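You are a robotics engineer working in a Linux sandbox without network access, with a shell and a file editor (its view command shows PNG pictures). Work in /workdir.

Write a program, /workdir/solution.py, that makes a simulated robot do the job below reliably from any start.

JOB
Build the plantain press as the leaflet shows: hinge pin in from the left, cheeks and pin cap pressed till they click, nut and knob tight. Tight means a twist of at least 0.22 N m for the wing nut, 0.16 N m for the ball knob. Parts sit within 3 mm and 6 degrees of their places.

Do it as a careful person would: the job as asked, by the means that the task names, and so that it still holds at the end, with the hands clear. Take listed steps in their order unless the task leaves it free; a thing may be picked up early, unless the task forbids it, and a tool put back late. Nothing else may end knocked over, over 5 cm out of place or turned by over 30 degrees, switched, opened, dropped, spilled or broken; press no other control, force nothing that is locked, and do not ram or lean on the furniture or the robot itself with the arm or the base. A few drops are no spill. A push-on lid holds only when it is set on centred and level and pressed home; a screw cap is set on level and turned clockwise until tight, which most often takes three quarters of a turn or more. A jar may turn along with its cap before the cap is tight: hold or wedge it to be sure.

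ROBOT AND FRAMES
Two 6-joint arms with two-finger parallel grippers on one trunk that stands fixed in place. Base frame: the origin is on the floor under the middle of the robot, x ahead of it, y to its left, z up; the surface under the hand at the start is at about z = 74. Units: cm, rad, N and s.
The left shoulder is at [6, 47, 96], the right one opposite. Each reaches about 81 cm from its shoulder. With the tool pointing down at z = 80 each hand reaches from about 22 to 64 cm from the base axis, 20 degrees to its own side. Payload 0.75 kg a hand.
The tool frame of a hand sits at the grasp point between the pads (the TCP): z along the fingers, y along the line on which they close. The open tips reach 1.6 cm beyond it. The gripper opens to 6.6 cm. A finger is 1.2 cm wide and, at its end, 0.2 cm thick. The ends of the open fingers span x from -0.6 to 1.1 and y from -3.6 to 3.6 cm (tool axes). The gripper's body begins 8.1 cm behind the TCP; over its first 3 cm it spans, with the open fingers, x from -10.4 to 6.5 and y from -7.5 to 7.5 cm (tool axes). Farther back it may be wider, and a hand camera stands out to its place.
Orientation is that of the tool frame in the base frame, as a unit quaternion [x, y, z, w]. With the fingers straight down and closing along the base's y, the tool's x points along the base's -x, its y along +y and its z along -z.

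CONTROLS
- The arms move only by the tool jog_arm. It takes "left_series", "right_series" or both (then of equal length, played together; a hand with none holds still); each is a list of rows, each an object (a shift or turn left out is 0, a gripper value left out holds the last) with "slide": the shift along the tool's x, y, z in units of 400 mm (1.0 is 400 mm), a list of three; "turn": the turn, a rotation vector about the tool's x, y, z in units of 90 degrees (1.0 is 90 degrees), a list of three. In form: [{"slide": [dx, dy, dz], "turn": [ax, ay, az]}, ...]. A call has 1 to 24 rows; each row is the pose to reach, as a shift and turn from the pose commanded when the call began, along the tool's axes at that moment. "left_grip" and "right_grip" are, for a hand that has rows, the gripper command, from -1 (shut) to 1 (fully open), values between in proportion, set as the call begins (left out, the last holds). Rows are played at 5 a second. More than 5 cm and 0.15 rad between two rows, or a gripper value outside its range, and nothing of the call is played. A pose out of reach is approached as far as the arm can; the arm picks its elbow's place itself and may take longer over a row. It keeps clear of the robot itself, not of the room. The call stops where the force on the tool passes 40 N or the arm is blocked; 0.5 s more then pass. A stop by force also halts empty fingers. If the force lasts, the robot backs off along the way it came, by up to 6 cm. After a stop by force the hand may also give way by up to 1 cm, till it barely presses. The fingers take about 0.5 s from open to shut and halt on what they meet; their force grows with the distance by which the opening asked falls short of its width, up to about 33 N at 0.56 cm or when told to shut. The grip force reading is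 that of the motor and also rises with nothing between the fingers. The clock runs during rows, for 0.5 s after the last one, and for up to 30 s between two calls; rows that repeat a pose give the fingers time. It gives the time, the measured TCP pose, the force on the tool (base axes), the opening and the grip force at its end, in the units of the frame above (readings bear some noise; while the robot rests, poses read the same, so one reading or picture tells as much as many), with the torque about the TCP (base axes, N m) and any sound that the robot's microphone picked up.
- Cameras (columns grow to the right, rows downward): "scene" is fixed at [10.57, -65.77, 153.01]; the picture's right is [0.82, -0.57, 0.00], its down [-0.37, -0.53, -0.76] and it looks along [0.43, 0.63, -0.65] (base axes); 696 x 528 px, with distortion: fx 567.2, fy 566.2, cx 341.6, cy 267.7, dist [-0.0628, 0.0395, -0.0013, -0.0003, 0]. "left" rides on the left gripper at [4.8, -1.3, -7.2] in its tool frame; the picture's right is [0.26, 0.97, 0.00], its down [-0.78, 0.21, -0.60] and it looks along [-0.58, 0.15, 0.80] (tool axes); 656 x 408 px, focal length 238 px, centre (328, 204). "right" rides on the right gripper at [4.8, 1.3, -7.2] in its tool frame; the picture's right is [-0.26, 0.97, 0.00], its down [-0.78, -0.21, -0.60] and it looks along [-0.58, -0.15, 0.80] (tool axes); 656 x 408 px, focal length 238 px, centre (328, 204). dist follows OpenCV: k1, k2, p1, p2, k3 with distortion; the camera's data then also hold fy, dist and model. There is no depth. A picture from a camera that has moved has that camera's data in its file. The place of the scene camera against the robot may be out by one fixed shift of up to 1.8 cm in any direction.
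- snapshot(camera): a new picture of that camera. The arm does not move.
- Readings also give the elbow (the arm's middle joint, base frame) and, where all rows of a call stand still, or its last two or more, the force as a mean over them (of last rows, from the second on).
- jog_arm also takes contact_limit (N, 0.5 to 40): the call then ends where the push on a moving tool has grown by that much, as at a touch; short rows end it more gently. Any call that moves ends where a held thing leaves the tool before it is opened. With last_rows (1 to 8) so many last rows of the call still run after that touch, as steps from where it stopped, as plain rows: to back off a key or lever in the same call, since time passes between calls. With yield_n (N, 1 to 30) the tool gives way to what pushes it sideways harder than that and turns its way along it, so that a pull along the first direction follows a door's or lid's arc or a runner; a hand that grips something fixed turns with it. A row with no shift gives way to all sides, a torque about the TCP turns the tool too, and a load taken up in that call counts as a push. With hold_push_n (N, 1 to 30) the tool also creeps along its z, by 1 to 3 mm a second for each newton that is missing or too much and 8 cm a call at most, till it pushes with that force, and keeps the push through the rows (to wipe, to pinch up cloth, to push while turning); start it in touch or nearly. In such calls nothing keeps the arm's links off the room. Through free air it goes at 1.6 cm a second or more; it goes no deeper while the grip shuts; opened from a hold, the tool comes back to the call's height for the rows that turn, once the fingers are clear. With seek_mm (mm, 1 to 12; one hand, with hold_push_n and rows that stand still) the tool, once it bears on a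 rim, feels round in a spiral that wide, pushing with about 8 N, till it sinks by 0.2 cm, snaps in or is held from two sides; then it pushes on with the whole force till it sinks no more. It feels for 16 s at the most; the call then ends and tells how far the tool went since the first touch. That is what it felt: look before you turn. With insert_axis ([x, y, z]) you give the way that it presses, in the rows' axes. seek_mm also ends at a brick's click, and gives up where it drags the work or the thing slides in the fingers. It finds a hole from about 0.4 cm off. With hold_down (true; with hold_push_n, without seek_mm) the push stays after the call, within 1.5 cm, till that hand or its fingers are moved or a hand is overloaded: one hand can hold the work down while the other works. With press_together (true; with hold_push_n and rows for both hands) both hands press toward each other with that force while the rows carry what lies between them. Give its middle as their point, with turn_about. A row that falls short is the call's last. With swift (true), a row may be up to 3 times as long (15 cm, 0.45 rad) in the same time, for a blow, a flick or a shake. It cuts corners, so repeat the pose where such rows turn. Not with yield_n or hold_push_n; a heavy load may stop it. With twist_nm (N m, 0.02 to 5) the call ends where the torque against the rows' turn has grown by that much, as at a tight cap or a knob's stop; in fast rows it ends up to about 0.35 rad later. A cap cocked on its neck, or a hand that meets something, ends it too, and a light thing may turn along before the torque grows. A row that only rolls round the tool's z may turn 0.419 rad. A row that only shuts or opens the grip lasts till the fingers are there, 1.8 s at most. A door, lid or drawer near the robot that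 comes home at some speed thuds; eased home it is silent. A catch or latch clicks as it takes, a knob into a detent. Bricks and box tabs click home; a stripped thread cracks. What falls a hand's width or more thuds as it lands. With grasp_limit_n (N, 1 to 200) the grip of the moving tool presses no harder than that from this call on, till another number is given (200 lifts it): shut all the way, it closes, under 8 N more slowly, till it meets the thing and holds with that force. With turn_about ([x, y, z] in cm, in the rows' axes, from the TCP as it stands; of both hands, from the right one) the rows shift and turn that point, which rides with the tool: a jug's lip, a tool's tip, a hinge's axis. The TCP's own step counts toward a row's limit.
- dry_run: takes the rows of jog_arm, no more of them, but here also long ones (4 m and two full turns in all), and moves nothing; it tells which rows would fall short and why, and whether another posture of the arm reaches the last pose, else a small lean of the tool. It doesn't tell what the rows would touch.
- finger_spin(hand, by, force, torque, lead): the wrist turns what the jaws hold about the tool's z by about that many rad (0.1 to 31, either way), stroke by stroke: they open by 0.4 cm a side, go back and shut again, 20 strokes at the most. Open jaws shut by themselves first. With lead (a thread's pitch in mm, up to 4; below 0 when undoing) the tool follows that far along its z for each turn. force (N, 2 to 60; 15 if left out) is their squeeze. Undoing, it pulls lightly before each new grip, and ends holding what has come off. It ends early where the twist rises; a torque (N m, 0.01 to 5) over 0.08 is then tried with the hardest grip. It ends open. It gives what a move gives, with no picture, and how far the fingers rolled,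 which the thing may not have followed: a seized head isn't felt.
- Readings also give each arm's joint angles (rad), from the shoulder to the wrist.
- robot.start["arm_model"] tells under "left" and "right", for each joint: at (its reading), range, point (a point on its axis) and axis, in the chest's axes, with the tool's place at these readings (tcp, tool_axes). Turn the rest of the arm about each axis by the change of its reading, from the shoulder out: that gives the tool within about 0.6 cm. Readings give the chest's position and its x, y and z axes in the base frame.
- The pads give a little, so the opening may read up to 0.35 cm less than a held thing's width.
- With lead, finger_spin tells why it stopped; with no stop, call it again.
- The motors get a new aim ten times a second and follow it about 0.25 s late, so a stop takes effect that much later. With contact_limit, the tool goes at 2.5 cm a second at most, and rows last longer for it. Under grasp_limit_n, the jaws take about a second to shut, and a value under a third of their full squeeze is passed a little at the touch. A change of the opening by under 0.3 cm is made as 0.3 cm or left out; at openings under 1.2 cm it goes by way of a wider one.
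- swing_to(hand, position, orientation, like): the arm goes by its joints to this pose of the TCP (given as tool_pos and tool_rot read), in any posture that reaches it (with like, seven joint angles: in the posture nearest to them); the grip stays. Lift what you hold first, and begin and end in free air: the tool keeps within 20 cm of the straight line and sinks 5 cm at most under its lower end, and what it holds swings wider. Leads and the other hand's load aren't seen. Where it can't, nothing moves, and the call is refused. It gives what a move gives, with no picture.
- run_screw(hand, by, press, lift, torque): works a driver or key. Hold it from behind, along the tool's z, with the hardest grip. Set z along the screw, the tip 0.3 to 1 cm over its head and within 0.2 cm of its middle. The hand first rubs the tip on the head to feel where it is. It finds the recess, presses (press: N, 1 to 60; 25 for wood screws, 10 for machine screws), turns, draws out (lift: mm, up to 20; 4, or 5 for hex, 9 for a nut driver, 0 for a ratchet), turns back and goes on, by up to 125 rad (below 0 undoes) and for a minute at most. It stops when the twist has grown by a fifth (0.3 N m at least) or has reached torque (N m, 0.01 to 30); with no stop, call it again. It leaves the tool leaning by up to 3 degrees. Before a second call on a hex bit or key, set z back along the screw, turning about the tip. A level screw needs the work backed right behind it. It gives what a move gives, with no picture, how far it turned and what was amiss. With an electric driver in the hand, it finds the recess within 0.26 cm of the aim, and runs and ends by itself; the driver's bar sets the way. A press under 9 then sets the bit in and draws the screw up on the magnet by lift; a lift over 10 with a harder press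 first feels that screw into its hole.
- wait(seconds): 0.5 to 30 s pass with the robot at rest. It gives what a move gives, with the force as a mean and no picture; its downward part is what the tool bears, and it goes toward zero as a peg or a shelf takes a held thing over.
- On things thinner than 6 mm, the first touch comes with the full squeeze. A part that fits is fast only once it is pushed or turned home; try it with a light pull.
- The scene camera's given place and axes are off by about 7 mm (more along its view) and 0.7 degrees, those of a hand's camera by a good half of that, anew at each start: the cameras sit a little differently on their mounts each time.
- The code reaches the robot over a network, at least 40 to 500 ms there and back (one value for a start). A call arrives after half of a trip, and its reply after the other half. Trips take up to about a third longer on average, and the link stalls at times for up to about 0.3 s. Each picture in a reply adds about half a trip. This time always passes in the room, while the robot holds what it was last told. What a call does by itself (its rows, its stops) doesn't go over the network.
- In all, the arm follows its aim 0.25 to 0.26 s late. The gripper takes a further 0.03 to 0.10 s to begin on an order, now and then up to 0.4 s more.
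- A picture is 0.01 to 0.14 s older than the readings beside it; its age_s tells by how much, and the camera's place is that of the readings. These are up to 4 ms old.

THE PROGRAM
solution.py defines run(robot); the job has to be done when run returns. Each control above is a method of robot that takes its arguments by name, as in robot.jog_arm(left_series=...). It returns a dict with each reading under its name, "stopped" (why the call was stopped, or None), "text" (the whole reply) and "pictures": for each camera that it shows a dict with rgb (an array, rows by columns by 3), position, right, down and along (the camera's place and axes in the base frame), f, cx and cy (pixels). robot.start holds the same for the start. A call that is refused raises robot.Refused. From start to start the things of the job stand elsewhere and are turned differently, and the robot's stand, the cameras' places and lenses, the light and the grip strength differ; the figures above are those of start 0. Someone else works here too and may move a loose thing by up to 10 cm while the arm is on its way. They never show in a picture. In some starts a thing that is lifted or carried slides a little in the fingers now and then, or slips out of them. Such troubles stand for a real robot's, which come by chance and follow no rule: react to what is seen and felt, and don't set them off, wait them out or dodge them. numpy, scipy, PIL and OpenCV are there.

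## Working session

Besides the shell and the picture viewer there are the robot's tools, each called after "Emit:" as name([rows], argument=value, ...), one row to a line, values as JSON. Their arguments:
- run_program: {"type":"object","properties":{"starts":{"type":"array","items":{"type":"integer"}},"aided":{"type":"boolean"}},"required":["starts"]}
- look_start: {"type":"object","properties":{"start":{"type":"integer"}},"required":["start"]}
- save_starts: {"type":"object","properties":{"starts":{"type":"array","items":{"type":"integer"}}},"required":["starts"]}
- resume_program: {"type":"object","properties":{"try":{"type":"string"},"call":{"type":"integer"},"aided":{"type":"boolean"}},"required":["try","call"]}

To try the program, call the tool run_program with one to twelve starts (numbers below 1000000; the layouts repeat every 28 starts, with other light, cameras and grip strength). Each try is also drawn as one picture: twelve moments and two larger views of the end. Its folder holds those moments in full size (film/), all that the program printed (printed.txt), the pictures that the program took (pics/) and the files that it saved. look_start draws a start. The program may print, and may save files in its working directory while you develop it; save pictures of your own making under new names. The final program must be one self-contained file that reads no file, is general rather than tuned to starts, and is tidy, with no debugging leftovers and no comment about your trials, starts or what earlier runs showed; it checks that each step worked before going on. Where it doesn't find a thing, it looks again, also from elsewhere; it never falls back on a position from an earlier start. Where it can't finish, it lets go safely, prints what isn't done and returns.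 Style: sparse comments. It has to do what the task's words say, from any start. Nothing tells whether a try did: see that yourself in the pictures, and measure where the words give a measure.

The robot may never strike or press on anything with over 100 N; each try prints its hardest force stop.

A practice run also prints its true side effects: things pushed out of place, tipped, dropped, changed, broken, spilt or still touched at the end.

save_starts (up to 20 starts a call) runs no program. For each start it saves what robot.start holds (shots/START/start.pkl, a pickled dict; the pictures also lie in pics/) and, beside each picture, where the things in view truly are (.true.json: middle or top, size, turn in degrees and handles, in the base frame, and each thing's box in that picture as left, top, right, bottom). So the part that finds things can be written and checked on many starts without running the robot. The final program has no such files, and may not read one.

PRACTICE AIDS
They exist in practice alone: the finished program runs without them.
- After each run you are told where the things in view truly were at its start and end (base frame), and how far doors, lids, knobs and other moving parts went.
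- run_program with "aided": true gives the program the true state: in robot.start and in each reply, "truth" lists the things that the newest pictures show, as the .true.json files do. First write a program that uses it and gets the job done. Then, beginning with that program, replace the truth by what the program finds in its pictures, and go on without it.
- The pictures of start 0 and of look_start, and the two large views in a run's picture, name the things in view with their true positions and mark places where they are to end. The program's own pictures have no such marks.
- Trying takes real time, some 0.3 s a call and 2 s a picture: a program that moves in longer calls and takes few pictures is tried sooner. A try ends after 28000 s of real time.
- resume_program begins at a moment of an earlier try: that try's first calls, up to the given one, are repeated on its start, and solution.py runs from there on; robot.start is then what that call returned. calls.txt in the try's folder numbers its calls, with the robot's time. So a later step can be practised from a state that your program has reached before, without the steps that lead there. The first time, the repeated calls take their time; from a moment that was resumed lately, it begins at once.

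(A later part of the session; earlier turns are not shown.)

```bash
cd /workdir && ls && wc -l src/*.py && cat build.sh
```

```text
D.pkl
__pycache__
build.sh
cal.py
dbg.py
dev.py
fb.py
ff.pkl
ff.py
fitdims.py
fits.pkl
k2.py
k3.py
k4.py
k5.py
kin.py
lay.py
m1.py
m2.py
m3.py
mont.py
pics
runs
shots
show.py
solution.py
src
start0
t1.py
t2.py
t3.py
t4.py
t5.py
tr.py
v
zoom.py
  120 src/a_geom.py
   73 src/b_models.py
  177 src/c_vision.py
  197 src/d_arm.py
  123 src/e_scene.py
   57 src/f_plan.py
  312 src/g_job.py
 1059 total
#!/bin/bash
# usage: build.sh [main file [run checkpoint]]   (no argument: final program)
cd /workdir
if [ -n "$1" ]; then
  cat src/[a-y]_*.py dbg.py $1 > solution.py
  if [ -n "$2" ]; then python3 - "$2" "$3" <<'P'
import sys,glob,pickle,zlib,base64
f=glob.glob(f'/workdir/runs/{sys.argv[1]}*/ck_{sys.argv[2]}.pkl')[-1];b=open(f,'rb').read()
open('/workdir/solution.py','a').write('\nCHECKPOINT = %r\n'%base64.b64encode(zlib.compress(b)).decode())
print(f.split('/')[-2],'call',pickle.loads(b)[0])
P
  else echo 'CHECKPOINT = None' >> solution.py; fi
else cat src/[a-y]_*.py | grep -v '^ *\(note\|checkpoint\)(' > solution.py; fi
python3 -m py_compile solution.py
```

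```bash
cd /workdir && cat src/a_geom.py src/b_models.py
```

```text
"""Builds the plantain press with two arms, guided by the hand cameras.

Every thing is a set of convex solids whose edges are fitted to the pictures. Poses are 4 x 4 matrices, in cm.
"""
from collections import namedtuple

import cv2
import numpy as np
from scipy.spatial import ConvexHull
from scipy.spatial.transform import Rotation

inv = np.linalg.inv
norm = np.linalg.norm


def shift(x=0.0, y=0.0, z=0.0):
    T = np.eye(4)
    T[:3, 3] = x, y, z
    return T


def twist(v):
    T = shift(*v[:3])
    T[:3, :3] = Rotation.from_rotvec(v[3:]).as_matrix()
    return T


def untwist(T):
    return np.r_[T[:3, 3], Rotation.from_matrix(T[:3, :3]).as_rotvec()]


def turn(axis, degrees):
    return twist(np.r_[0, 0, 0, np.radians(degrees) * np.eye(3)['xyz'.index(axis)]])


def frame(x, y, z, origin):
    T = shift(*origin)
    T[:3, :3] = Rotation.from_matrix(np.stack([x, y, z], 1)).as_matrix()
    return T


def flat(x, y, yaw):
    return shift(x, y, TABLE) @ turn('z', yaw)


def between(A, B, s):
    return A @ twist(s * untwist(inv(A) @ B))


def spreads(lengths, degrees):
    return np.diag(np.r_[np.broadcast_to(lengths, 3), np.radians(np.broadcast_to(degrees, 3))] ** 2)


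def moved_spread(spread, T):
    """The covariance of a frame's pose, for a second frame T that is fixed in it."""
    back = T[:3, :3].T
    A = np.block([[back, back @ np.cross(np.eye(3), T[:3, 3]).T], [np.zeros((3, 3)), back]])
    return A @ spread @ A.T


def carry(T, points):
    return np.asarray(points, float) @ T[:3, :3].T + T[:3, 3]


def heading(T):
    return np.degrees(np.arctan2(T[1, 0] - T[0, 1], T[0, 0] + T[1, 1]))


def angle(T):
    return np.degrees(norm(untwist(T)[3:]))


class Shape:
    """Convex solids, each with its planes, its edges and a colour."""

    def __init__(self, solids=()):
        self.solids = list(solids)

    def __add__(self, other):
        return Shape(self.solids + other.solids)

    def at(self, T):
        back = inv(T)
        return Shape((planes @ back, carry(T, ends), sides, colour) for planes, ends, sides, colour in self.solids)

    def corners(self):
        return np.concatenate([ends.reshape(-1, 3) for _, ends, _, _ in self.solids])


def solid(points, colour):
    hull = ConvexHull(points)
    _, first, face = np.unique(hull.equations.round(4) + 0.0, axis=0, return_index=True, return_inverse=True)
    ends, sides = [], []
    for i, corners in enumerate(hull.simplices):
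        for k, j in enumerate(hull.neighbors[i]):
            if j > i and face[i] != face[j]:
                ends.append(hull.points[np.delete(corners, k)])
                sides.append((face[i], face[j]))
    return Shape([(hull.equations[first], np.array(ends), np.array(sides), colour)])


def box(x, y, z, colour):
    x, y = [(-v / 2, v / 2) if np.isscalar(v) else v for v in (x, y)]
    return solid([(a, b, c) for a in x for b in y for c in z], colour)


def lathe(profile, colour, sides=28):
    a = np.arange(sides) * 2 * np.pi / sides
    grow = 2 / (1 + np.cos(np.pi / sides))
    return solid([(grow * r * np.cos(t), grow * r * np.sin(t), z) for r, z in profile for t in a], colour)


def rod(diameter, z, colour):
    return lathe([(diameter / 2, z[0]), (diameter / 2, z[1])], colour, 28 if diameter > 1.5 else 16)


def ball(diameter, z, colour):
    a = np.linspace(-1.45, 1.45, 13)
    return lathe(zip(diameter / 2 * np.cos(a), z + diameter / 2 * np.sin(a)), colour, 24)


TABLE = 74.0
TRUNK_FRONT = 19.0
ALONG_Y = turn('x', -90)


def finger(side):
    blade = [(x, y, 1.524) for x in (0.825, -0.15) for y in (0, 0.213)]
    blade += [(1.8, 0.55, -3.94), (-2.72, 0.712, -5.556), (1.824, 2.4, -3.447), (-2, 3, -5.8)]
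    knuckle = [(1.756 + 0.974 * np.cos(a), y - 0.097 * np.sin(a), -5.223 + 0.974 * np.sin(a) + 0.099 * y)
               for y in (0.75, 2.637) for a in np.arange(32) * np.pi / 16]
    root = [(x, y, z) for x, z in ((2.4, -5.9), (2.4, -7.0), (-2.4, -5.9), (-2.4, -8.0)) for y in (0.9, 2.7)]
    return [solid(np.multiply(points, [1, side, 1]), 'finger') for points in (blade, knuckle, root)]


FINGERS = finger(-1), finger(1)


def fingers(width, pieces=(0, 1, 2)):
    return sum((FINGERS[k][i].at(shift(0, (k - 0.5) * width)) for k in (0, 1) for i in pieces), Shape())


def wing(side):
    outline = ((0.8, 0.5), (1.6, 0.75), (2.05, 1.4), (1.95, 1.95), (1.6, 2.1), (1.2, 1.9), (0.8, 1.2))
    return solid([(x, side * y, z) for y, z in outline for x in (-0.18, 0.18)], 'steel')


CHEEK = (box(4.4, 1.4, (1.5, 8.0), 'green') + box(2.95, 1.0, (0, 1.5), 'green')
         + rod(0.92, (-0.71, 0.71), 'slot').at(shift(z=6.1) @ ALONG_Y))
RACK = box(5.2, 2.5, (1.0, 2.9), 'oak')
SHAPES = {
    'base': (box(24, 12, (0, 2.4), 'green') + rod(4.6, (2.4, 2.41), 'slot').at(shift(1.0))
             + rod(1.28, (2.4, 2.41), 'slot').at(shift(-5.5))
             + box(3.05, 1.07, (2.4, 2.41), 'slot').at(shift(8.5, 2.62))
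             + box(3.05, 1.07, (2.4, 2.41), 'slot').at(shift(8.5, -2.62))),
    'press board': (box(25, 24, (0.1, 1.05), 'oak') + RACK.at(shift(7.5, 8.5)) + RACK.at(shift(7.5, 2.5))
                    + rod(2.2, (1.0, 2.7), 'oak').at(shift(-8, 6))),
    'lever board': box(25, 24, (0.1, 1.05), 'oak'),
    'right cheek': CHEEK,
    'left cheek': CHEEK,
    'cup': rod(5.8, (0.6, 2.6), 'white') + rod(4.5, (0, 0.6), 'white') + rod(4.9, (2.6, 2.61), 'hollow'),
    'stop': lathe(((1.09, 1.3), (1.09, 4.55), (0.95, 4.7)), 'black') + rod(1.2, (0, 1.3), 'black'),
    'punch': (rod(4.42, (1.45, 3.0), 'beech') + rod(3.4, (0, 1.45), 'beech') + box(1.2, 1.2, (3.0, 4.75), 'steel')
              + rod(0.78, (4.75, 7.25), 'steel')),
    'lever': (box((-13.58, 9.27), 3.59, (0, 2.2), 'beech') + box(1.33, 1.33, (2.2, 2.21), 'bore')
              + rod(0.92, (-1.81, 1.81), 'bore').at(shift(7.5, 0, 1.1) @ ALONG_Y)
              + rod(0.74, (2.2, 3.8), 'steel').at(shift(-11.8))),
    'pin': (rod(0.74, (-7.9, 0), 'steel') + rod(1.75, (0, 1.2), 'steel')).at(ALONG_Y),
    'cap': rod(1.96, (-1.75, 0), 'red').at(ALONG_Y),
    'washer': rod(2.7, (0, 0.5), 'brass') + rod(0.95, (0.5, 0.51), 'bore'),
    'nut': rod(1.72, (0, 1.25), 'steel') + rod(0.85, (1.25, 1.26), 'bore') + wing(-1) + wing(1),
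    'knob': ball(3.7, 3.15, 'black') + lathe(((1.1, 0), (1.2, 1.9)), 'black'),
}
HOLDERS = ['base', 'press board', 'lever board']

# Part: its board, its place on that board, its place on the base.
PARTS = {
    'right cheek': ('press board', (7.5, 2.5, 1.4), (8.5, -2.62, 0.95)),
    'left cheek': ('press board', (7.5, 8.5, 1.4), (8.5, 2.62, 0.95)),
    'cup': ('press board', (7.5, -6, 1.3), (1, 0, 1.85)),
    'stop': ('press board', (-8, 6, 1.4), (-5.5, 0, 1.2)),
    'punch': ('press board', (-7, -6, 1.2), (1, 0, 3.05)),
    'lever': ('lever board', (1.8, -7.5, 2.2), (1, 0, 6.03)),
    'pin': ('press board', (-0.5, 6.27, 2.8), (8.5, 3.32, 7.0)),
    'cap': ('lever board', (-8, 8.4, 2.2), (8.5, -3.32, 7.0)),
    'washer': ('lever board', (-8, 1, 2.12), (1, 0, 8.1)),
    'nut': ('lever board', (0, 6, 1.2), (1, 0, 8.6)),
    'knob': ('lever board', (7.5, 4.5, 1.2), (-10.8, 0, 8.1)),
}
# Part: the part that it goes onto, and where on that one.
HOSTS = {'cap': ('pin', (0, -6.64, 0)), 'washer': ('punch', (0, 0, 5.2)), 'nut': ('punch', (0, 0, 5.7)),
         'knob': ('lever', (-11.8, 0, 2.2))}
```

```bash
cd /workdir && cat src/c_vision.py src/d_arm.py
```

```text
# Colours: log(red / green), log(blue / green) and log brightness against the table's, with their spreads.
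COLOURS = {
    'table': ((0.0, 0.0, -0.25), (0.11, 0.16, 0.6)),
    'green': ((-0.6, -0.42, -0.9), (0.27, 0.24, 0.7)),
    'slot': ((-0.35, -0.35, -1.7), (0.3, 0.3, 0.6)),
    'oak': ((0.3, -0.62, -0.3), (0.12, 0.2, 0.7)),
    'beech': ((0.25, -0.38, -0.1), (0.12, 0.2, 0.6)),
    'bore': ((0.35, -0.45, -1.0), (0.2, 0.3, 0.6)),
    'white': ((0.02, -0.04, 0.15), (0.1, 0.15, 0.35)),
    'hollow': ((0.08, -0.12, -0.7), (0.16, 0.25, 0.8)),
    'steel': ((0.02, -0.06, -0.15), (0.14, 0.25, 0.6)),
    'black': ((0.02, 0.0, -1.6), (0.18, 0.22, 0.42)),
    'red': ((1.1, -0.05, -0.6), (0.35, 0.2, 0.7)),
    'brass': ((0.22, -1.0, -0.3), (0.13, 0.25, 0.7)),
}
COLOURS['finger'] = COLOURS['black']
NAMES = list(COLOURS)
MEANS, SPREADS = np.array(list(COLOURS.values())).transpose(1, 0, 2)
TABLE_ID, FINGER_ID = NAMES.index('table'), NAMES.index('finger')


def tones(rgb):
    c = np.log(rgb + 8.0)
    return np.stack([c[..., 0] - c[..., 1], c[..., 2] - c[..., 1], np.log(rgb.mean(-1) + 8.0)], -1)


def table_tone(rgb):
    t = tones(cv2.blur(rgb, (5, 5))[::4, ::4].astype(np.float32)).reshape(-1, 3)
    t = t[(abs(t[:, 0] - 0.05) < 0.22) & (abs(t[:, 1] + 0.08) < 0.26) & (t[:, 2] > 4.2)]
    return np.median(t, 0) if len(t) > 200 else None


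class View:
    """One picture. Shapes are given to it in the camera's frame."""

    def __init__(self, picture, grey):
        self.rgb = picture['rgb']
        self.image = cv2.GaussianBlur(self.rgb.astype(np.float32), (0, 0), 0.6)
        self.f = picture['f']
        self.centre = np.array([picture['cx'], picture['cy']]) - 0.5
        self.size = np.array(self.rgb.shape[1::-1])
        self.pose = frame(*[picture[k] for k in ('right', 'down', 'along', 'position')])
        self.grey = grey

    def pixels(self, points):
        return self.f * points[..., :2] / np.maximum(points[..., 2:], 1e-3) + self.centre

    def rays(self, uv):
        return np.concatenate([(uv - self.centre) / self.f, np.ones_like(uv[..., :1])], -1)

    def inside(self, uv, margin=2):
        return ((uv > margin) & (uv < self.size - 1 - margin)).all(-1)

    def sample(self, uv):
        return cv2.remap(self.image, uv.astype(np.float32), None, cv2.INTER_LINEAR, borderMode=cv2.BORDER_REPLICATE)

    def likeness(self, rgb, colour):
        d = (tones(rgb) - self.grey - MEANS[colour]) / SPREADS[colour]
        return 1 / (1 + ((d ** 2).sum(-1) / 5) ** 3)

    def cast(self, shape, uv):
        """Depth, solid and colour that the model shows at these pixels."""
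        rays = self.rays(uv)
        depth, owner = np.full(len(uv), np.inf), np.full(len(uv), -1)
        for i, (planes, ends, _, _) in enumerate(shape.solids):
            points, pick = ends.reshape(-1, 3), np.arange(len(uv))
            if points[:, 2].min() > 0.1:
                seen = self.pixels(points)
                pick = pick[((uv >= seen.min(0)) & (uv <= seen.max(0))).all(1)]
            slope = rays[pick] @ planes[:, :3].T + 1e-12
            t = -planes[:, 3] / slope
            near, far = np.where(slope < 0, t, 0).max(1), np.where(slope > 0, t, np.inf).min(1)
            hit = (near < far) & (near > 0) & (near < depth[pick])
            depth[pick[hit]], owner[pick[hit]] = near[hit], i
        return depth, owner, np.array([NAMES.index(s[3]) for s in shape.solids] + [TABLE_ID])[owner]

    def edges(self, shape, others, step):
        """Points on the shape's visible edges, their normals in the picture and the colours on either side."""
        lines, owners = [], []
        for i, (planes, ends, sides, _) in enumerate(shape.solids):
            front = (planes[:, 3] > 0)[sides]
            sharp = (planes[sides[:, 0], :3] * planes[sides[:, 1], :3]).sum(1) < 0.6
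            lines.append(ends[(front[:, 0] != front[:, 1]) | (front[:, 0] & sharp)])
            owners.append(np.full(len(lines[-1]), i))
        lines, owners = np.concatenate(lines), np.concatenate(owners)
        keep = lines[:, :, 2].max(1) > 1.6
        a, b, owners = lines[keep, 0], lines[keep, 1], owners[keep]
        for p, q in ((a, b), (b, a)):
            cut = p[:, 2] < 1.5
            p[cut] += (q - p)[cut] * ((1.5 - p[cut, 2]) / (q - p)[cut, 2])[:, None]
        along = self.pixels(b) - self.pixels(a)
        length = norm(along, axis=1) + 1e-9
        marks = np.arange(step / 2, length.sum(), step)
        line = np.searchsorted(np.cumsum(length), marks)
        s = 1 - (np.cumsum(length)[line] - marks) / length[line]
        s = s * a[line, 2] / (s * a[line, 2] + (1 - s) * b[line, 2])
        points = a[line] + s[:, None] * (b - a)[line]
        keep = self.inside(self.pixels(points), 4)
        points, line = points[keep], line[keep]
        normal = (along / length[:, None])[line] @ [[0, 1], [-1, 0]]
        uv, whole = self.pixels(points), shape + others
        depth, owner, colour = [v.reshape(2, -1) for v in self.cast(whole, np.r_[uv - normal, uv + normal])]
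        own = owner == owners[line]
        hidden = self.cast(whole, uv)[0] < points[:, 2] - 0.06
        keep = own.any(0) & ~hidden & ~(~own & (depth < points[:, 2] - 0.6)).any(0)
        if shape.solids[0][3] != 'finger':
            keep &= (self.cast(others, np.r_[uv - 3 * normal, uv + 3 * normal])[2] != FINGER_ID).reshape(2, -1).all(0)
        keep &= (colour != FINGER_ID).any(0)
        return points[keep], normal[keep], colour[:, keep]

    def profile(self, uv, normal, colour, reach):
        """How well each place along each normal looks like the edge that is expected there."""
        t = np.arange(-reach - 3, reach + 3.1, 0.5)
        line = uv[:, None] + t[:, None] * normal[:, None]
        side = (normal @ [[0, 1.2], [-1.2, 0]])[:, None]
        rgb = (self.sample(line) + self.sample(line + side) + self.sample(line - side)) / 3
        before, after = rgb[:, 2:-10], rgb[:, 10:-2]
        slope = norm(rgb[:, 2:] - rgb[:, :-2], axis=-1)
        low, mid, high = slope[:, 4:-6], slope[:, 5:-5], slope[:, 6:-4]
        place = t[6:-6] + 0.25 * np.clip((high - low) / (2 * mid - low - high + 1e-6), -1, 1)
        contrast = norm(np.log((after + 12) / (before + 12)), axis=-1)
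        score = ((mid >= low) & (mid > high)) * contrast ** 3 / (contrast ** 3 + 0.2 ** 3)
        first, second = colour[0][:, None], colour[1][:, None]
        beyond = [np.maximum(self.likeness(c, k), 0.25 * (k == TABLE_ID)) for c, k in ((before, first), (after, second))]
        expected = ((MEANS[second] - MEANS[first]) * (tones(after) - tones(before)) * [3, 3, 1]).sum(-1)
        score *= beyond[0] * beyond[1] * np.where(first == second, 0.4, np.where(expected > 0, 1, 0.2))
        return place, score * self.inside(line[:, 6:-6])

    def fit(self, shape, prior, spread, others, reach, start=None, step=4):
        """Moves the shape's pose until its edges match. spread is the covariance of the prior, in the shape's
        own axes. Returns the pose, the share of the edges that were found and the covariance."""
        pose, weight = prior if start is None else start, inv(spread)
        for wide, narrow in ((reach, max(reach / 5, 1.5)), (max(reach / 3, 3), 1.2), (2.5, 0.7)):
            points, normal, colour = self.edges(shape.at(pose), others, step)
            if len(points) < 8:
                return prior, 0.0, spread
            place, score = self.profile(self.pixels(points), normal, colour, int(1.3 * wide) + 1)
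            pull = self.f / points[:, 2:] * np.c_[normal, -(normal * points[:, :2]).sum(1) / points[:, 2]]
            pull = pull @ pose[:3, :3]
            jacobian = np.c_[pull, np.cross(carry(inv(pose), points), pull)]
            offset, move = untwist(inv(prior) @ pose), np.zeros(6)
            for sigma in np.geomspace(wide / 1.5, narrow, 10):
                w = score * np.exp(-0.5 * ((place - (jacobian @ move)[:, None]) / sigma) ** 2)
                total = w.sum(1) + 1e-9
                trust = total / (total + 0.15) / max(0.5 * sigma, 1.0) ** 2 * step / 8
                info = jacobian.T @ (jacobian * trust[:, None]) + weight
                move = np.linalg.solve(info, jacobian.T @ (trust * (w * place).sum(1) / total) - weight @ offset)
            pose = pose @ twist(move)
        plain = colour[0] != colour[1]
        return pose, (total[plain] > 0.1).sum() / max(plain.sum(), 8), inv(info)

    def candidates(self, camera, shape, others, yaws, count):
        """Likely places of a thing that lies on the table, from a plan view of its first solid's colour."""
        cell, corner = 0.4, np.array([15.0, -45.0])
        body = Shape(shape.solids[:1]).corners()
        plan = corner + cell * np.stack(np.meshgrid(np.arange(190), np.arange(270), indexing='ij'), -1)
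        points = carry(inv(camera), np.dstack([plan, np.full(plan.shape[:2], TABLE + 0.75 * body[:, 2].max())]))
        uv = self.pixels(points)
        seen = self.inside(uv) & (points[..., 2] > 3)
        seen[seen] = self.cast(others, uv[seen])[2] != FINGER_ID
        match = self.likeness(self.sample(uv), NAMES.index(shape.solids[0][3]))
        match = np.where(seen, 2 * match - 1, 0).astype(np.float32)
        half, found = int(norm(body[:, :2], axis=1).max() / cell) + 6, []
        for yaw in yaws:
            outline = cv2.convexHull((carry(turn('z', yaw), body)[:, 1::-1] / cell + half).round().astype(np.int32))
            inner = cv2.fillConvexPoly(np.zeros((2 * half + 1,) * 2, np.float32), outline, 1)
            rim = cv2.dilate(inner, np.ones((7, 7))) - inner
            score = cv2.filter2D(match, -1, inner / inner.sum() - 0.5 * rim / rim.sum(), borderType=cv2.BORDER_CONSTANT)
            peaks = (score == cv2.dilate(score, np.ones((half, half)))) & (score > 0.3)
            found += [(s, *xy, yaw) for s, xy in zip(score[peaks], plan[peaks])]
        best = []
        for _, x, y, yaw in sorted(found, reverse=True):
            if len(best) < count and all(np.hypot(x - a, y - b) > half * cell / 2 for a, b, _ in best):
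                best.append((x, y, yaw))
        return best


class Trouble(Exception):
    pass


DOWN = turn('y', 180)
JOINTS = [0, 1, 3, 4, 5, 6]
FINE_JOINTS = [1, 3, 4]
STIFFNESS = np.array([70, 265, 227, 35, 58, 25.0])
FULL_OPENING = 6.6


def hand(x, y, z, yaw=0.0, tilt=0.0):
    """Tool pose with the fingers down, leaning by tilt toward the heading yaw, where its camera looks."""
    return shift(x, y, z) @ turn('z', yaw) @ turn('y', -tilt) @ DOWN


class Arm:
    """Moves in true poses: it makes up for the joints' offsets (fix) and for their friction (slack)."""

    def __init__(self, robot, side):
        self.robot, self.side = robot, side
        model, chest = robot.start['arm_model'][side], np.array(robot.start['chest position'])
        self.zero, self.limits = np.array(model['at'])[JOINTS], np.array(model['range'])[JOINTS]
        self.points = np.array(model['point'])[JOINTS] + chest
        self.axes = np.array(model['axis'])[JOINTS]
        self.axes /= norm(self.axes, axis=1)[:, None]
        self.tool = frame(*np.array(model['tool_axes']), model['tcp'] + chest)
        self.fix = np.zeros(9)
        self.slack = np.c_[[0, -18, -8, 0, 0, 0], [5.5, 13, 7, 2, 2.5, 5]] * 1e-3
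        self.doubt = np.array([np.diag([3e-3 + 0.3 * abs(sag), 0.2 * band]) ** 2 for sag, band in self.slack])
        self.held, self.in_hand, self.busy, self.heard = None, None, False, ''
        self.read(robot.start)
        self.aim = self.forward(self.q)[0]
        picture = robot.start['pictures'][side]
        self.mount = inv(self.aim) @ View(picture, None).pose
        self.grey = table_tone(picture['rgb'])

    def forward(self, q):
        T, axes, points = np.eye(4), [], []
        for axis, point, change in zip(self.axes, self.points, q - self.zero):
            axes.append(T[:3, :3] @ axis)
            points.append(carry(T, point))
            T = T @ shift(*point) @ twist(np.r_[0, 0, 0, axis * change]) @ shift(*-point)
        T = T @ self.tool
        return T, np.c_[np.cross(axes, T[:3, 3] - points), axes].T

    def backward(self, goal, q):
        scale = np.r_[1, 1, 1, 20, 20, 20]
        for _ in range(25):
            T, jacobian = self.forward(q)
            error, jacobian = scale * np.r_[goal[:3, 3] - T[:3, 3], untwist(goal @ inv(T))[3:]], scale[:, None] * jacobian
            if norm(error) < 1e-3:
                break
            step = np.linalg.solve(jacobian.T @ jacobian + 0.02 * np.eye(6), jacobian.T @ error)
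            q = q + step / max(1, abs(step).max() / 0.3)
        return q

    def joints(self, goal, near):
        return self.backward(shift(*-self.fix[6:]) @ goal, near + self.fix[:6]) - self.fix[:6]

    def true_pose(self, q, fix):
        return shift(*fix[6:]) @ self.forward(q + fix[:6])[0]

    @property
    def pose(self):
        return self.true_pose(self.q, self.fix)

    def stretch(self, goal):
        """Distance from the shoulder to the wrist; the straight arm has 60.6."""
        return norm(carry(goal, [0, 0, -20]) - self.points[1] - self.fix[6:])

    def read(self, reply):
        key = self.side + '_'
        T = shift(*reply[key + 'tool_pos'])
        T[:3, :3] = Rotation.from_quat(reply[key + 'tool_rot']).as_matrix()
        self.q = self.backward(T, np.array(reply[key + 'joint angles'])[JOINTS])
        self.width = reply[key + 'width']
        self.force = np.array(reply.get(key + 'mean force', reply[key + 'ft_force']))
        self.moment = np.array(reply[key + 'moment'])
        self.heard += ' '.join(line for line in reply['text'].splitlines() if line.startswith('heard'))

    def rows(self, poses):
        rows = [untwist(inv(self.aim) @ T) for T in poses]
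        return [{'slide': (v[:3] / 40).tolist(), 'turn': (v[3:] / (np.pi / 2)).tolist()} for v in rows]

    def poses(self, aims):
        poses = [self.aim]
        for q in aims:
            last, T = poses[-1], self.forward(q)[0]
            step = untwist(inv(last) @ T)
            count = int(max(norm(step[:3]) / 4.5, norm(step[3:]) / 0.14)) + 1
            poses += [between(last, T, s / count) for s in range(1, count + 1)]
        return np.array(poses[1:])

    def after(self, reply, aim):
        self.read(reply)
        self.aim = aim
        if reply['stopped']:
            self.take_over()
        return reply['stopped']

    def take_over(self):
        """Makes the commanded pose a known one; rows count from it."""
        q = self.q + self.slack[:, 0]
        self.aim = self.forward(q)[0]
        self.read(self.robot.swing_to(hand=self.side, position=self.aim[:3, 3].tolist(), like=np.insert(q, 2, 0).tolist(),
                                      orientation=Rotation.from_matrix(self.aim[:3, :3]).as_quat().tolist()))

    def play(self, aims, **options):
        """Sends joint aims, at most 24 to a call. Returns why they were stopped, or None."""
        poses = self.poses(aims)
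        for part in np.array_split(poses, -(-len(poses) // 24)):
            stopped = self.after(self.robot.jog_arm(**{self.side + '_series': self.rows(part)}, **options), part[-1])
            if stopped:
                return stopped

    def path(self, goals, pace):
        """Joint aims along straight lines, each ahead of its joint by the friction; also the last joints."""
        start, q, way, aims = self.pose, self.q, np.zeros(6), []
        for goal in goals:
            move = untwist(inv(start) @ goal)
            count = int(max(norm(move[:3]) / pace, norm(move[3:]) / 0.08, 0) * 1.25) + 1
            for s in np.arange(1, count + 1) / count:
                q, last = self.joints(between(start, goal, s - 0.25 * np.sin(2 * np.pi * s) / (2 * np.pi)), q), q
                way = np.clip(way + (q - last) / 1.5e-3, -1, 1)
                aims.append(q + self.slack[:, 0] + way * self.slack[:, 1])
            start = goal
        if norm(self.true_pose(q, self.fix)[:3, 3] - start[:3, 3]) > 0.5:
            raise Trouble(f'the {self.side} hand cannot reach {start[:3, 3].round()}')
        return aims, q, way

    def learn(self, q, way, travel, noise):
        """Updates each joint's sag and friction from how far it fell short of q."""
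        self.doubt[:, 0, 0] += (2e-4 + min(travel, 0.7) * np.array([1, 5, 3, 2, 2, 1]) * 1e-3) ** 2
        self.doubt[:, 1, 1] += (0.02 * self.slack[:, 1]) ** 2
        for j in np.flatnonzero(abs(way) == 1):
            h = np.array([1, way[j]])
            gain = self.doubt[j] @ h / (h @ self.doubt[j] @ h + noise ** 2)
            self.slack[j] += gain * np.clip(q[j] - self.q[j], -0.015, 0.015)
            self.doubt[j] -= np.outer(gain, h @ self.doubt[j])

    def move(self, *goals, pace=2.5, free=True, **options):
        aims, q, way = self.path(goals, pace)
        travel = abs(q - self.q).max()
        rest = q + self.slack[:, 0] + 0.3 * way * self.slack[:, 1]
        stopped = self.play(aims + [aims[-1], rest], **options)
        if free and not stopped:
            self.learn(q, way, travel, 2.5e-3 if pace < 1.3 else 5e-3)
        return stopped

    def swings(self, point):
        """How a point of the tool moves with each joint."""
        T, jacobian = self.forward(self.q + self.fix[:6])
        return jacobian[:3] + np.cross(jacobian[3:].T, T[:3, :3] @ point).T

    def fine_step(self, point, step):
        """Turns of the shoulder and the wrist that shift this point of the tool; the other joints stay stuck."""
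        jacobian, change = self.swings(point)[:, FINE_JOINTS], np.zeros(6)
        change[FINE_JOINTS] = np.linalg.solve(jacobian.T @ jacobian + 4 * np.eye(3), jacobian.T @ step)
        return change

    def creep(self, change):
        lead, still = np.where(abs(change) > 8e-4, np.sign(change), 0) * self.slack[:, 1], self.q + self.slack[:, 0]
        count = 2 + int(abs(change).max() / 6e-3)
        aims = [still + lead + change * s / count for s in range(1, count + 1)]
        return self.play(aims + [aims[-1], aims[-1] - 0.7 * lead])

    def settle(self, goal, point, way, within):
        """Brings a point of the tool to its place, most exactly across the direction way."""
        place = carry(goal, point)
        for _ in range(6):
            miss = place - carry(self.pose, point)
            if norm(miss) > 0.35 or angle(inv(goal) @ self.pose) > 1.0:
                self.move(goal, pace=0.5)
            elif norm(miss - 0.7 * (miss @ way) * way / (way @ way)) > within:
                self.creep(self.fine_step(point, miss))
            else:
                break

    def leaning(self, q, force):
        """Joint aims that press with this force (base axes) on what holds the tool at q."""
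        push = self.forward(q)[1][:3].T @ force / 100 / STIFFNESS
        return q + self.slack[:, 0] + push

    def stir(self, point, place, way, force, radius):
        """Presses lightly along way while a point of the tool circles about a place."""
        across = np.linalg.svd(way[None])[2][1:]
        off = across.T @ across @ (place - carry(self.pose, point))
        start = self.leaning(self.q, force * way)
        start += np.clip((start - self.q - self.slack[:, 0]) / 2e-3, -1, 1) * self.slack[:, 1]
        circles = [radius * (0.3 + 0.7 * s) * np.array([np.cos(19 * s), np.sin(19 * s)]) for s in np.linspace(0, 1, 21)]
        return self.play([start + self.fine_step(point, off + c @ across) for c in circles] + [start, start])

    def grip(self, opening, rows=4, **options):
        options[self.side + '_grip'] = float(np.clip(2 * opening / FULL_OPENING - 1, -1, 1))
        return self.play([self.q + self.slack[:, 0]] * rows, **options)
```

```bash
cd /workdir && cat src/e_scene.py src/f_plan.py dbg.py m2.py m3.py
```

```text
class Scene:
    """Where things are. A Kalman filter holds both arms' offsets and the places of the base and the boards."""

    def __init__(self, robot):
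        self.robot = robot
        self.left, self.right = Arm(robot, 'left'), Arm(robot, 'right')
        self.state = np.zeros(18 + 3 * len(HOLDERS))
        self.left.fix, self.right.fix = self.state[:9], self.state[9:18]
        arm = np.r_[np.radians([1.2, 0.7, 0.7, 3.5, 2.5, 2.5]), 0.4, 0.4, 0.3]
        self.doubt = np.diag(np.r_[arm, arm, np.ones(3 * len(HOLDERS))] ** 2)
        self.found = set()
        self.sits = {part: (board, shift(*place)) for part, (board, place, _) in PARTS.items()}

    def other(self, arm):
        return self.left if arm is self.right else self.right

    def slots(self, holder):
        return 18 + 3 * HOLDERS.index(holder) + np.arange(3)

    def pose(self, holder):
        return flat(*self.state[self.slots(holder)])

    def unsure(self, holder, length, degrees):
        i = self.slots(holder)
        self.doubt[i, i] += np.array([length, length, degrees]) ** 2

    def shape(self, holder, without=None):
        parts = [SHAPES[p].at(T) for p, (on, T) in self.sits.items() if on == holder and p != without]
        return sum(parts, SHAPES[holder])

    def snap(self, arm):
        picture = self.robot.snapshot(camera=arm.side)['pictures'][arm.side]
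        return View(picture, arm.grey)

    def things(self, without=None):
        return sum((self.shape(h, without).at(self.pose(h)) for h in self.found if h != without), Shape())

    def surroundings(self, arm, without=None):
        """What the hand's camera should see, in its own frame."""
        near, other = fingers(arm.width), self.other(arm)
        if norm((other.pose - arm.pose)[:3, 3]) < 25:
            near += fingers(other.width).at(inv(arm.pose) @ other.pose)
        if arm.held not in (None, without):
            near += SHAPES[arm.held].at(arm.in_hand)
        return near.at(inv(arm.mount)) + self.things(without).at(inv(arm.pose @ arm.mount))

    def calibrate(self, arm):
        """Finds the camera's place on the hand from the outline of the fingers."""
        given, fits = inv(arm.mount), []
        for opening in (2.5, 4.5, 3.5, 5.5, 3.0, 4.0):
            arm.grip(opening)
            view = self.snap(arm)
            view.grey = arm.grey = table_tone(view.rgb)
            blades, knuckles, roots = (fingers(arm.width, (piece,)) for piece in range(3))
            tries = []
            for depth in np.arange(-1.5, 1.6, 0.5):
                pose = view.fit(blades, given @ shift(z=depth), spreads((0.5, 0.5, 0.05), 0.2), Shape(), 32)[0]
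                tries.append(view.fit(blades + knuckles, given, spreads(0.6, 0.3), roots.at(pose), 16, pose))
            pose = max(tries, key=lambda t: t[1])[0]
            pose, share, _ = view.fit(blades + knuckles, given, spreads(0.6, 0.3), roots.at(pose), 6, pose)
            note('calibrate', share, dg(inv(given) @ pose))
            for other in fits:
                if share > 0.9 - 0.05 * len(fits) and norm(untwist(inv(other) @ pose)[:3]) < 0.08:
                    arm.mount = inv(between(other, pose, 0.5))
                    return
            fits.append(pose)
        raise Trouble(f'the {arm.side} camera does not show its fingers clearly')

    def match(self, arm, view, holder, place, extra, reach):
        """Fits a holder that is expected at place. Returns the share of its edges found, its pose in the
        camera's frame and a function that enters the result in the filter."""
        slots = np.r_[np.arange(9) + 9 * (arm is self.right), self.slots(holder)]

        def predict(v):
            return inv(arm.true_pose(arm.q, v[:9]) @ twist(v[12:]) @ arm.mount) @ flat(*v[9:12])

        values = np.r_[arm.fix, place, np.zeros(6)]
        prior = predict(values)
        slopes = np.stack([untwist(inv(prior) @ predict(values + 1e-4 * e)) / 1e-4 for e in np.eye(18)], 1)
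        H = np.zeros((6, len(self.state)))
        H[:, slots] = slopes[:, :12]
        doubt = self.doubt.copy()
        doubt[slots[9:], slots[9:]] += np.array([extra[0], extra[0], extra[1]]) ** 2
        spread = H @ doubt @ H.T + slopes[:, 12:] @ spreads(0.08, 0.3) @ slopes[:, 12:].T
        pose, share, left = view.fit(self.shape(holder), prior, spread, self.surroundings(arm, holder), reach)

        def accept():
            gain = doubt @ H.T @ inv(spread)
            self.state[slots[9:]] = place
            self.state += gain @ untwist(inv(prior) @ pose)
            self.doubt = doubt - gain @ (spread - left) @ gain.T
            self.found.add(holder)
            return arm.pose @ arm.mount @ pose

        return share, pose, accept

    def search(self, arm, view, holder):
        shape, tries = self.shape(holder), []
        yaws, turns = (range(-90, 90, 4), (0,)) if holder == 'base' else (range(-45, 45, 4), (0, 90, 180, 270))
        for x, y, yaw in view.candidates(arm.pose @ arm.mount, shape, fingers(arm.width).at(inv(arm.mount)), yaws, 3):
            for more in turns:
                share, _, accept = self.match(arm, view, holder, (x, y, yaw + more), (3, 6), 16)
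                tries.append((share - 0.02 * (more > 0), accept))
        share, accept = max(tries, key=lambda t: t[0], default=(0, None))
        return accept() if share > 0.65 else None

    def look(self, arm, holder, view=None):
        """The holder's pose as this hand sees it now, or None."""
        view = view or self.snap(arm)
        if holder in self.found:
            for extra, reach in (((0.1, 0.4), 10), ((1.0, 4), 30)):
                share, _, accept = self.match(arm, view, holder, self.state[self.slots(holder)].copy(), extra, reach)
                if share > 0.6:
                    return accept()
        return self.search(arm, view, holder)


    def sight(self, arm, view, part, prior, spread, reach=8):
        """Fits one part near the pose prior. Returns its pose and the share of its edges found."""
        camera = arm.pose @ arm.mount
        pose, share, _ = view.fit(SHAPES[part], inv(camera) @ prior, spread, self.surroundings(arm, part), reach, step=2)
        return camera @ pose, share


PINCH = np.array([0.33, 0.0, 1.2])
FINGERTIP = np.array([0.34, 0.0, 1.52])
DOWNWARD = np.array([0.0, 0.0, -1.0])
REACH = 59.3
SAFE_HEIGHT = TABLE + 19


def outline(shape, count=5):
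    ends = np.concatenate([s[1] for s in shape.solids])
    return np.concatenate([ends[:, 0] + s * (ends[:, 1] - ends[:, 0]) for s in np.linspace(0, 1, count)])


def gripper(arm, width):
    """Points on the outside of the hand, in the tool's frame."""
    body = box((-3, 3), 15, (-11, -8.1), 'black') + box((-10.4, 3), 5, (-18, -8.6), 'black')
    camera = box(3.2, 3.2, (-2.8, 0.1), 'black').at(arm.mount)
    return np.r_[outline(fingers(width, (0,)), 8), outline(fingers(width, (2,)) + camera, 3), outline(body)]


def distance(points, shape):
    """Roughly how far the points stay from the shape, 3 cm at most."""
    return min([(points @ s[0][:, :3].T + s[0][:, 3]).max(1).min() for s in shape.solids] + [3.0])


def pulled_in(arm, goal):
    toward = (arm.points[1] - carry(goal, [0, 0, -20])) * [1, 1, 0]
    while arm.stretch(goal) > REACH - 0.5:
        goal = shift(*0.3 * toward / norm(toward)) @ goal
    return goal


def within_reach(arm, poses):
    return next((T for T in poses if arm.stretch(shift(z=2) @ T) < REACH - 0.7), poses[-1])


def raised(arm, pose):
    return pulled_in(arm, shift(z=max(SAFE_HEIGHT - pose[2, 3], 0)) @ pose)


def strain(arm, goal, points, obstacles):
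    """How awkward it is to come down to this pose and to leave it upward."""
    stretch = max(arm.stretch(goal), arm.stretch(shift(z=3.5) @ goal))
    if stretch > REACH:
        return 100 + stretch
    points = carry(goal, points)
    room = min(distance(np.r_[points, points + [0, 0, 2], points + [0, 0, 5]], obstacles),
               points[:, 2].min() - TABLE + 0.5)
    outward = goal[:2, 3] - arm.points[1, :2]
    aside = np.degrees(abs(np.angle(complex(*-goal[:2, 0]) / complex(*outward))))
    return (0.25 * max(stretch - 55, 0) ** 2 + 6 * max(1.2 - room, 0) ** 2 + 30 * max(0.2 - room, 0)
            + (aside / 70) ** 2 + max(aside - 160, 0))


def grip_pose(point, yaw=0.0, tilt=0.0, roll=0.0):
    return shift(*point) @ turn('z', yaw) @ turn('x', roll) @ hand(0, 0, 0, 0, tilt) @ shift(*-PINCH)

# ---- development hooks ----
import pickle, time, traceback, base64, zlib
np.set_printoptions(precision=2, suppress=True, linewidth=170)
FITS, CLOCK, NSNAP, LOG = [], [0, 0], [0], []
_fit, _snap, _play = View.fit, Scene.snap, Arm.play
def fit_(self, shape, prior, spread, others, reach, start=None, step=4):
    r = _fit(self, shape, prior, spread, others, reach, start, step)
    if shape.solids[0][3] != 'finger':
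        self.fits.append((shape.solids, prior, spread, others.solids, reach, r[0], r[1]))
        self.fits[:] = self.fits[-6:]
    return r
def snap_(self, arm):
    v = _snap(self, arm); v.fits = []
    FITS.append(dict(call=CLOCK[0], side=arm.side, rgb=v.rgb, grey=v.grey, fits=v.fits, mount=arm.mount, width=arm.width, pose=arm.pose, held=arm.held))
    return v
def play_(self, aims, **o):
    q = self.q.copy(); r = _play(self, aims, **o)
    LOG.append(dict(side=self.side, call=CLOCK[0], clock=CLOCK[1], q0=q, aims=np.array(aims), q=self.q.copy(), held=self.held, o=o, stopped=r, raw={k:v for k,v in self.robot.last.items() if k.startswith(self.side)}, force=self.force, moment=self.moment, J=self.forward(self.q)[1], slack=self.slack.copy()))
    return r
View.fit, Scene.snap, Arm.play = fit_, snap_, play_
QUIET = ['hold', 'calibrate']
SHOWN = []
def note(*a):
    line = ' '.join([f'[{CLOCK[0]} {CLOCK[1]:.0f}s v{len(FITS)-1}]'] + [str(round(float(x), 2) if isinstance(x, (float, np.floating)) else x) for x in a])
    open('notes.txt', 'a').write(line + '\n')
    if not (a and isinstance(a[0], str) and a[0] in QUIET): print(line, flush=True)
def dg(T):
    if T is None: return None
    v = untwist(T); return np.r_[v[:3], np.degrees(v[3:])]
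class Spy:
    def __init__(s, r): s.r = r; s.start = r.start; s.Refused = r.Refused; s.last = r.start
    def __getattr__(s, n):
        def f(**k):
            out = getattr(s.r, n)(**k); CLOCK[0] += 1; CLOCK[1] = out.get('clock', CLOCK[1])
            if 'clock' in out: s.last = out
            extra = [l for l in out['text'].split('\n') if l and not l.startswith(('clock', 'left_', 'right_', 'chest', 'left joints', 'right joints', 'taken', 'stops so far'))]
            if extra: note('ROBOT', n, [l.replace('; the commanded pose is now the measured one','')[:230] for l in extra])
            return out
        return f
def checkpoint(S, name):
    d = {k: v for k, v in S.__dict__.items() if k not in ('robot', 'left', 'right')}
    arms = [{k: v for k, v in a.__dict__.items() if k != 'robot'} for a in (S.left, S.right)]
    pickle.dump((CLOCK[0], d, arms), open(f'ck_{name.replace(" ", "_")}.pkl', 'wb')); note('checkpoint', name)
def restore(robot, cls):
    CLOCK[0], d, arms = pickle.loads(zlib.decompress(base64.b64decode(CHECKPOINT)))
    S = cls.__new__(cls); S.__dict__.update(d); S.robot = robot
    S.left, S.right = Arm.__new__(Arm), Arm.__new__(Arm)
    for a, d in zip((S.left, S.right), arms): a.__dict__.update(d); a.robot = robot
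    S.left.fix, S.right.fix = S.state[:9], S.state[9:18]
    return S
def dump():
    for f in FITS: f['rgb'] = cv2.imencode('.png', f['rgb'])[1] if f['rgb'].ndim == 3 else f['rgb']
    pickle.dump(FITS, open('fits.pkl', 'wb')); pickle.dump(LOG, open('log.pkl', 'wb'))
def run(robot):
    try: main(Spy(robot))
    except Exception: traceback.print_exc(file=__import__('sys').stdout)
    finally: dump()
def main(robot):
    S=Job(robot);S.survey()
    S.draw_base_near();checkpoint(S,'drag')
    for p in ('right cheek','left cheek','cup','stop','punch','lever'):
        S.left.heard=''
        if p=='lever':S.pass_over(p,shift(-10.2,4.8,2.45)@turn('z',90));checkpoint(S,'relay')
        S.fetch(p);checkpoint(S,'got '+p);arm=S.insert(p,.2*('cheek' in p));S.let_go(arm)
        if 'cheek' in p:S.press_cheek(p)
        checkpoint(S,p)
def main(robot):
    S=restore(robot,Job);p='pin';S.left.busy=S.right.busy=False
    S.fetch(p);checkpoint(S,'got '+p);arm=S.insert(p)
    way=-S.pose('base')[:3,1];q=arm.q
    arm.play([arm.leaning(q,k*way) for k in (3,6,9,9,9)]);arm.play([arm.leaning(arm.q,2*way)]*3)
    goal=S.aim_part(arm,np.eye(4));T=inv(S.see(arm,'base'))@arm.pose@arm.in_hand;note(dg(T))
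    S.sits['pin']='base',shift(*PARTS['pin'][2]);arm.held=None;arm.busy=True;arm.heard=''
    checkpoint(S,p)
    p='cap'
    S.fetch(p);checkpoint(S,'got '+p);arm=S.insert(p,.5);checkpoint(S,'cap on')
    S.press_cap()
    S.aim_part(arm,np.eye(4));note(dg(inv(S.see(arm,'base'))@arm.pose@arm.in_hand))
    checkpoint(S,'cap pressed')
```

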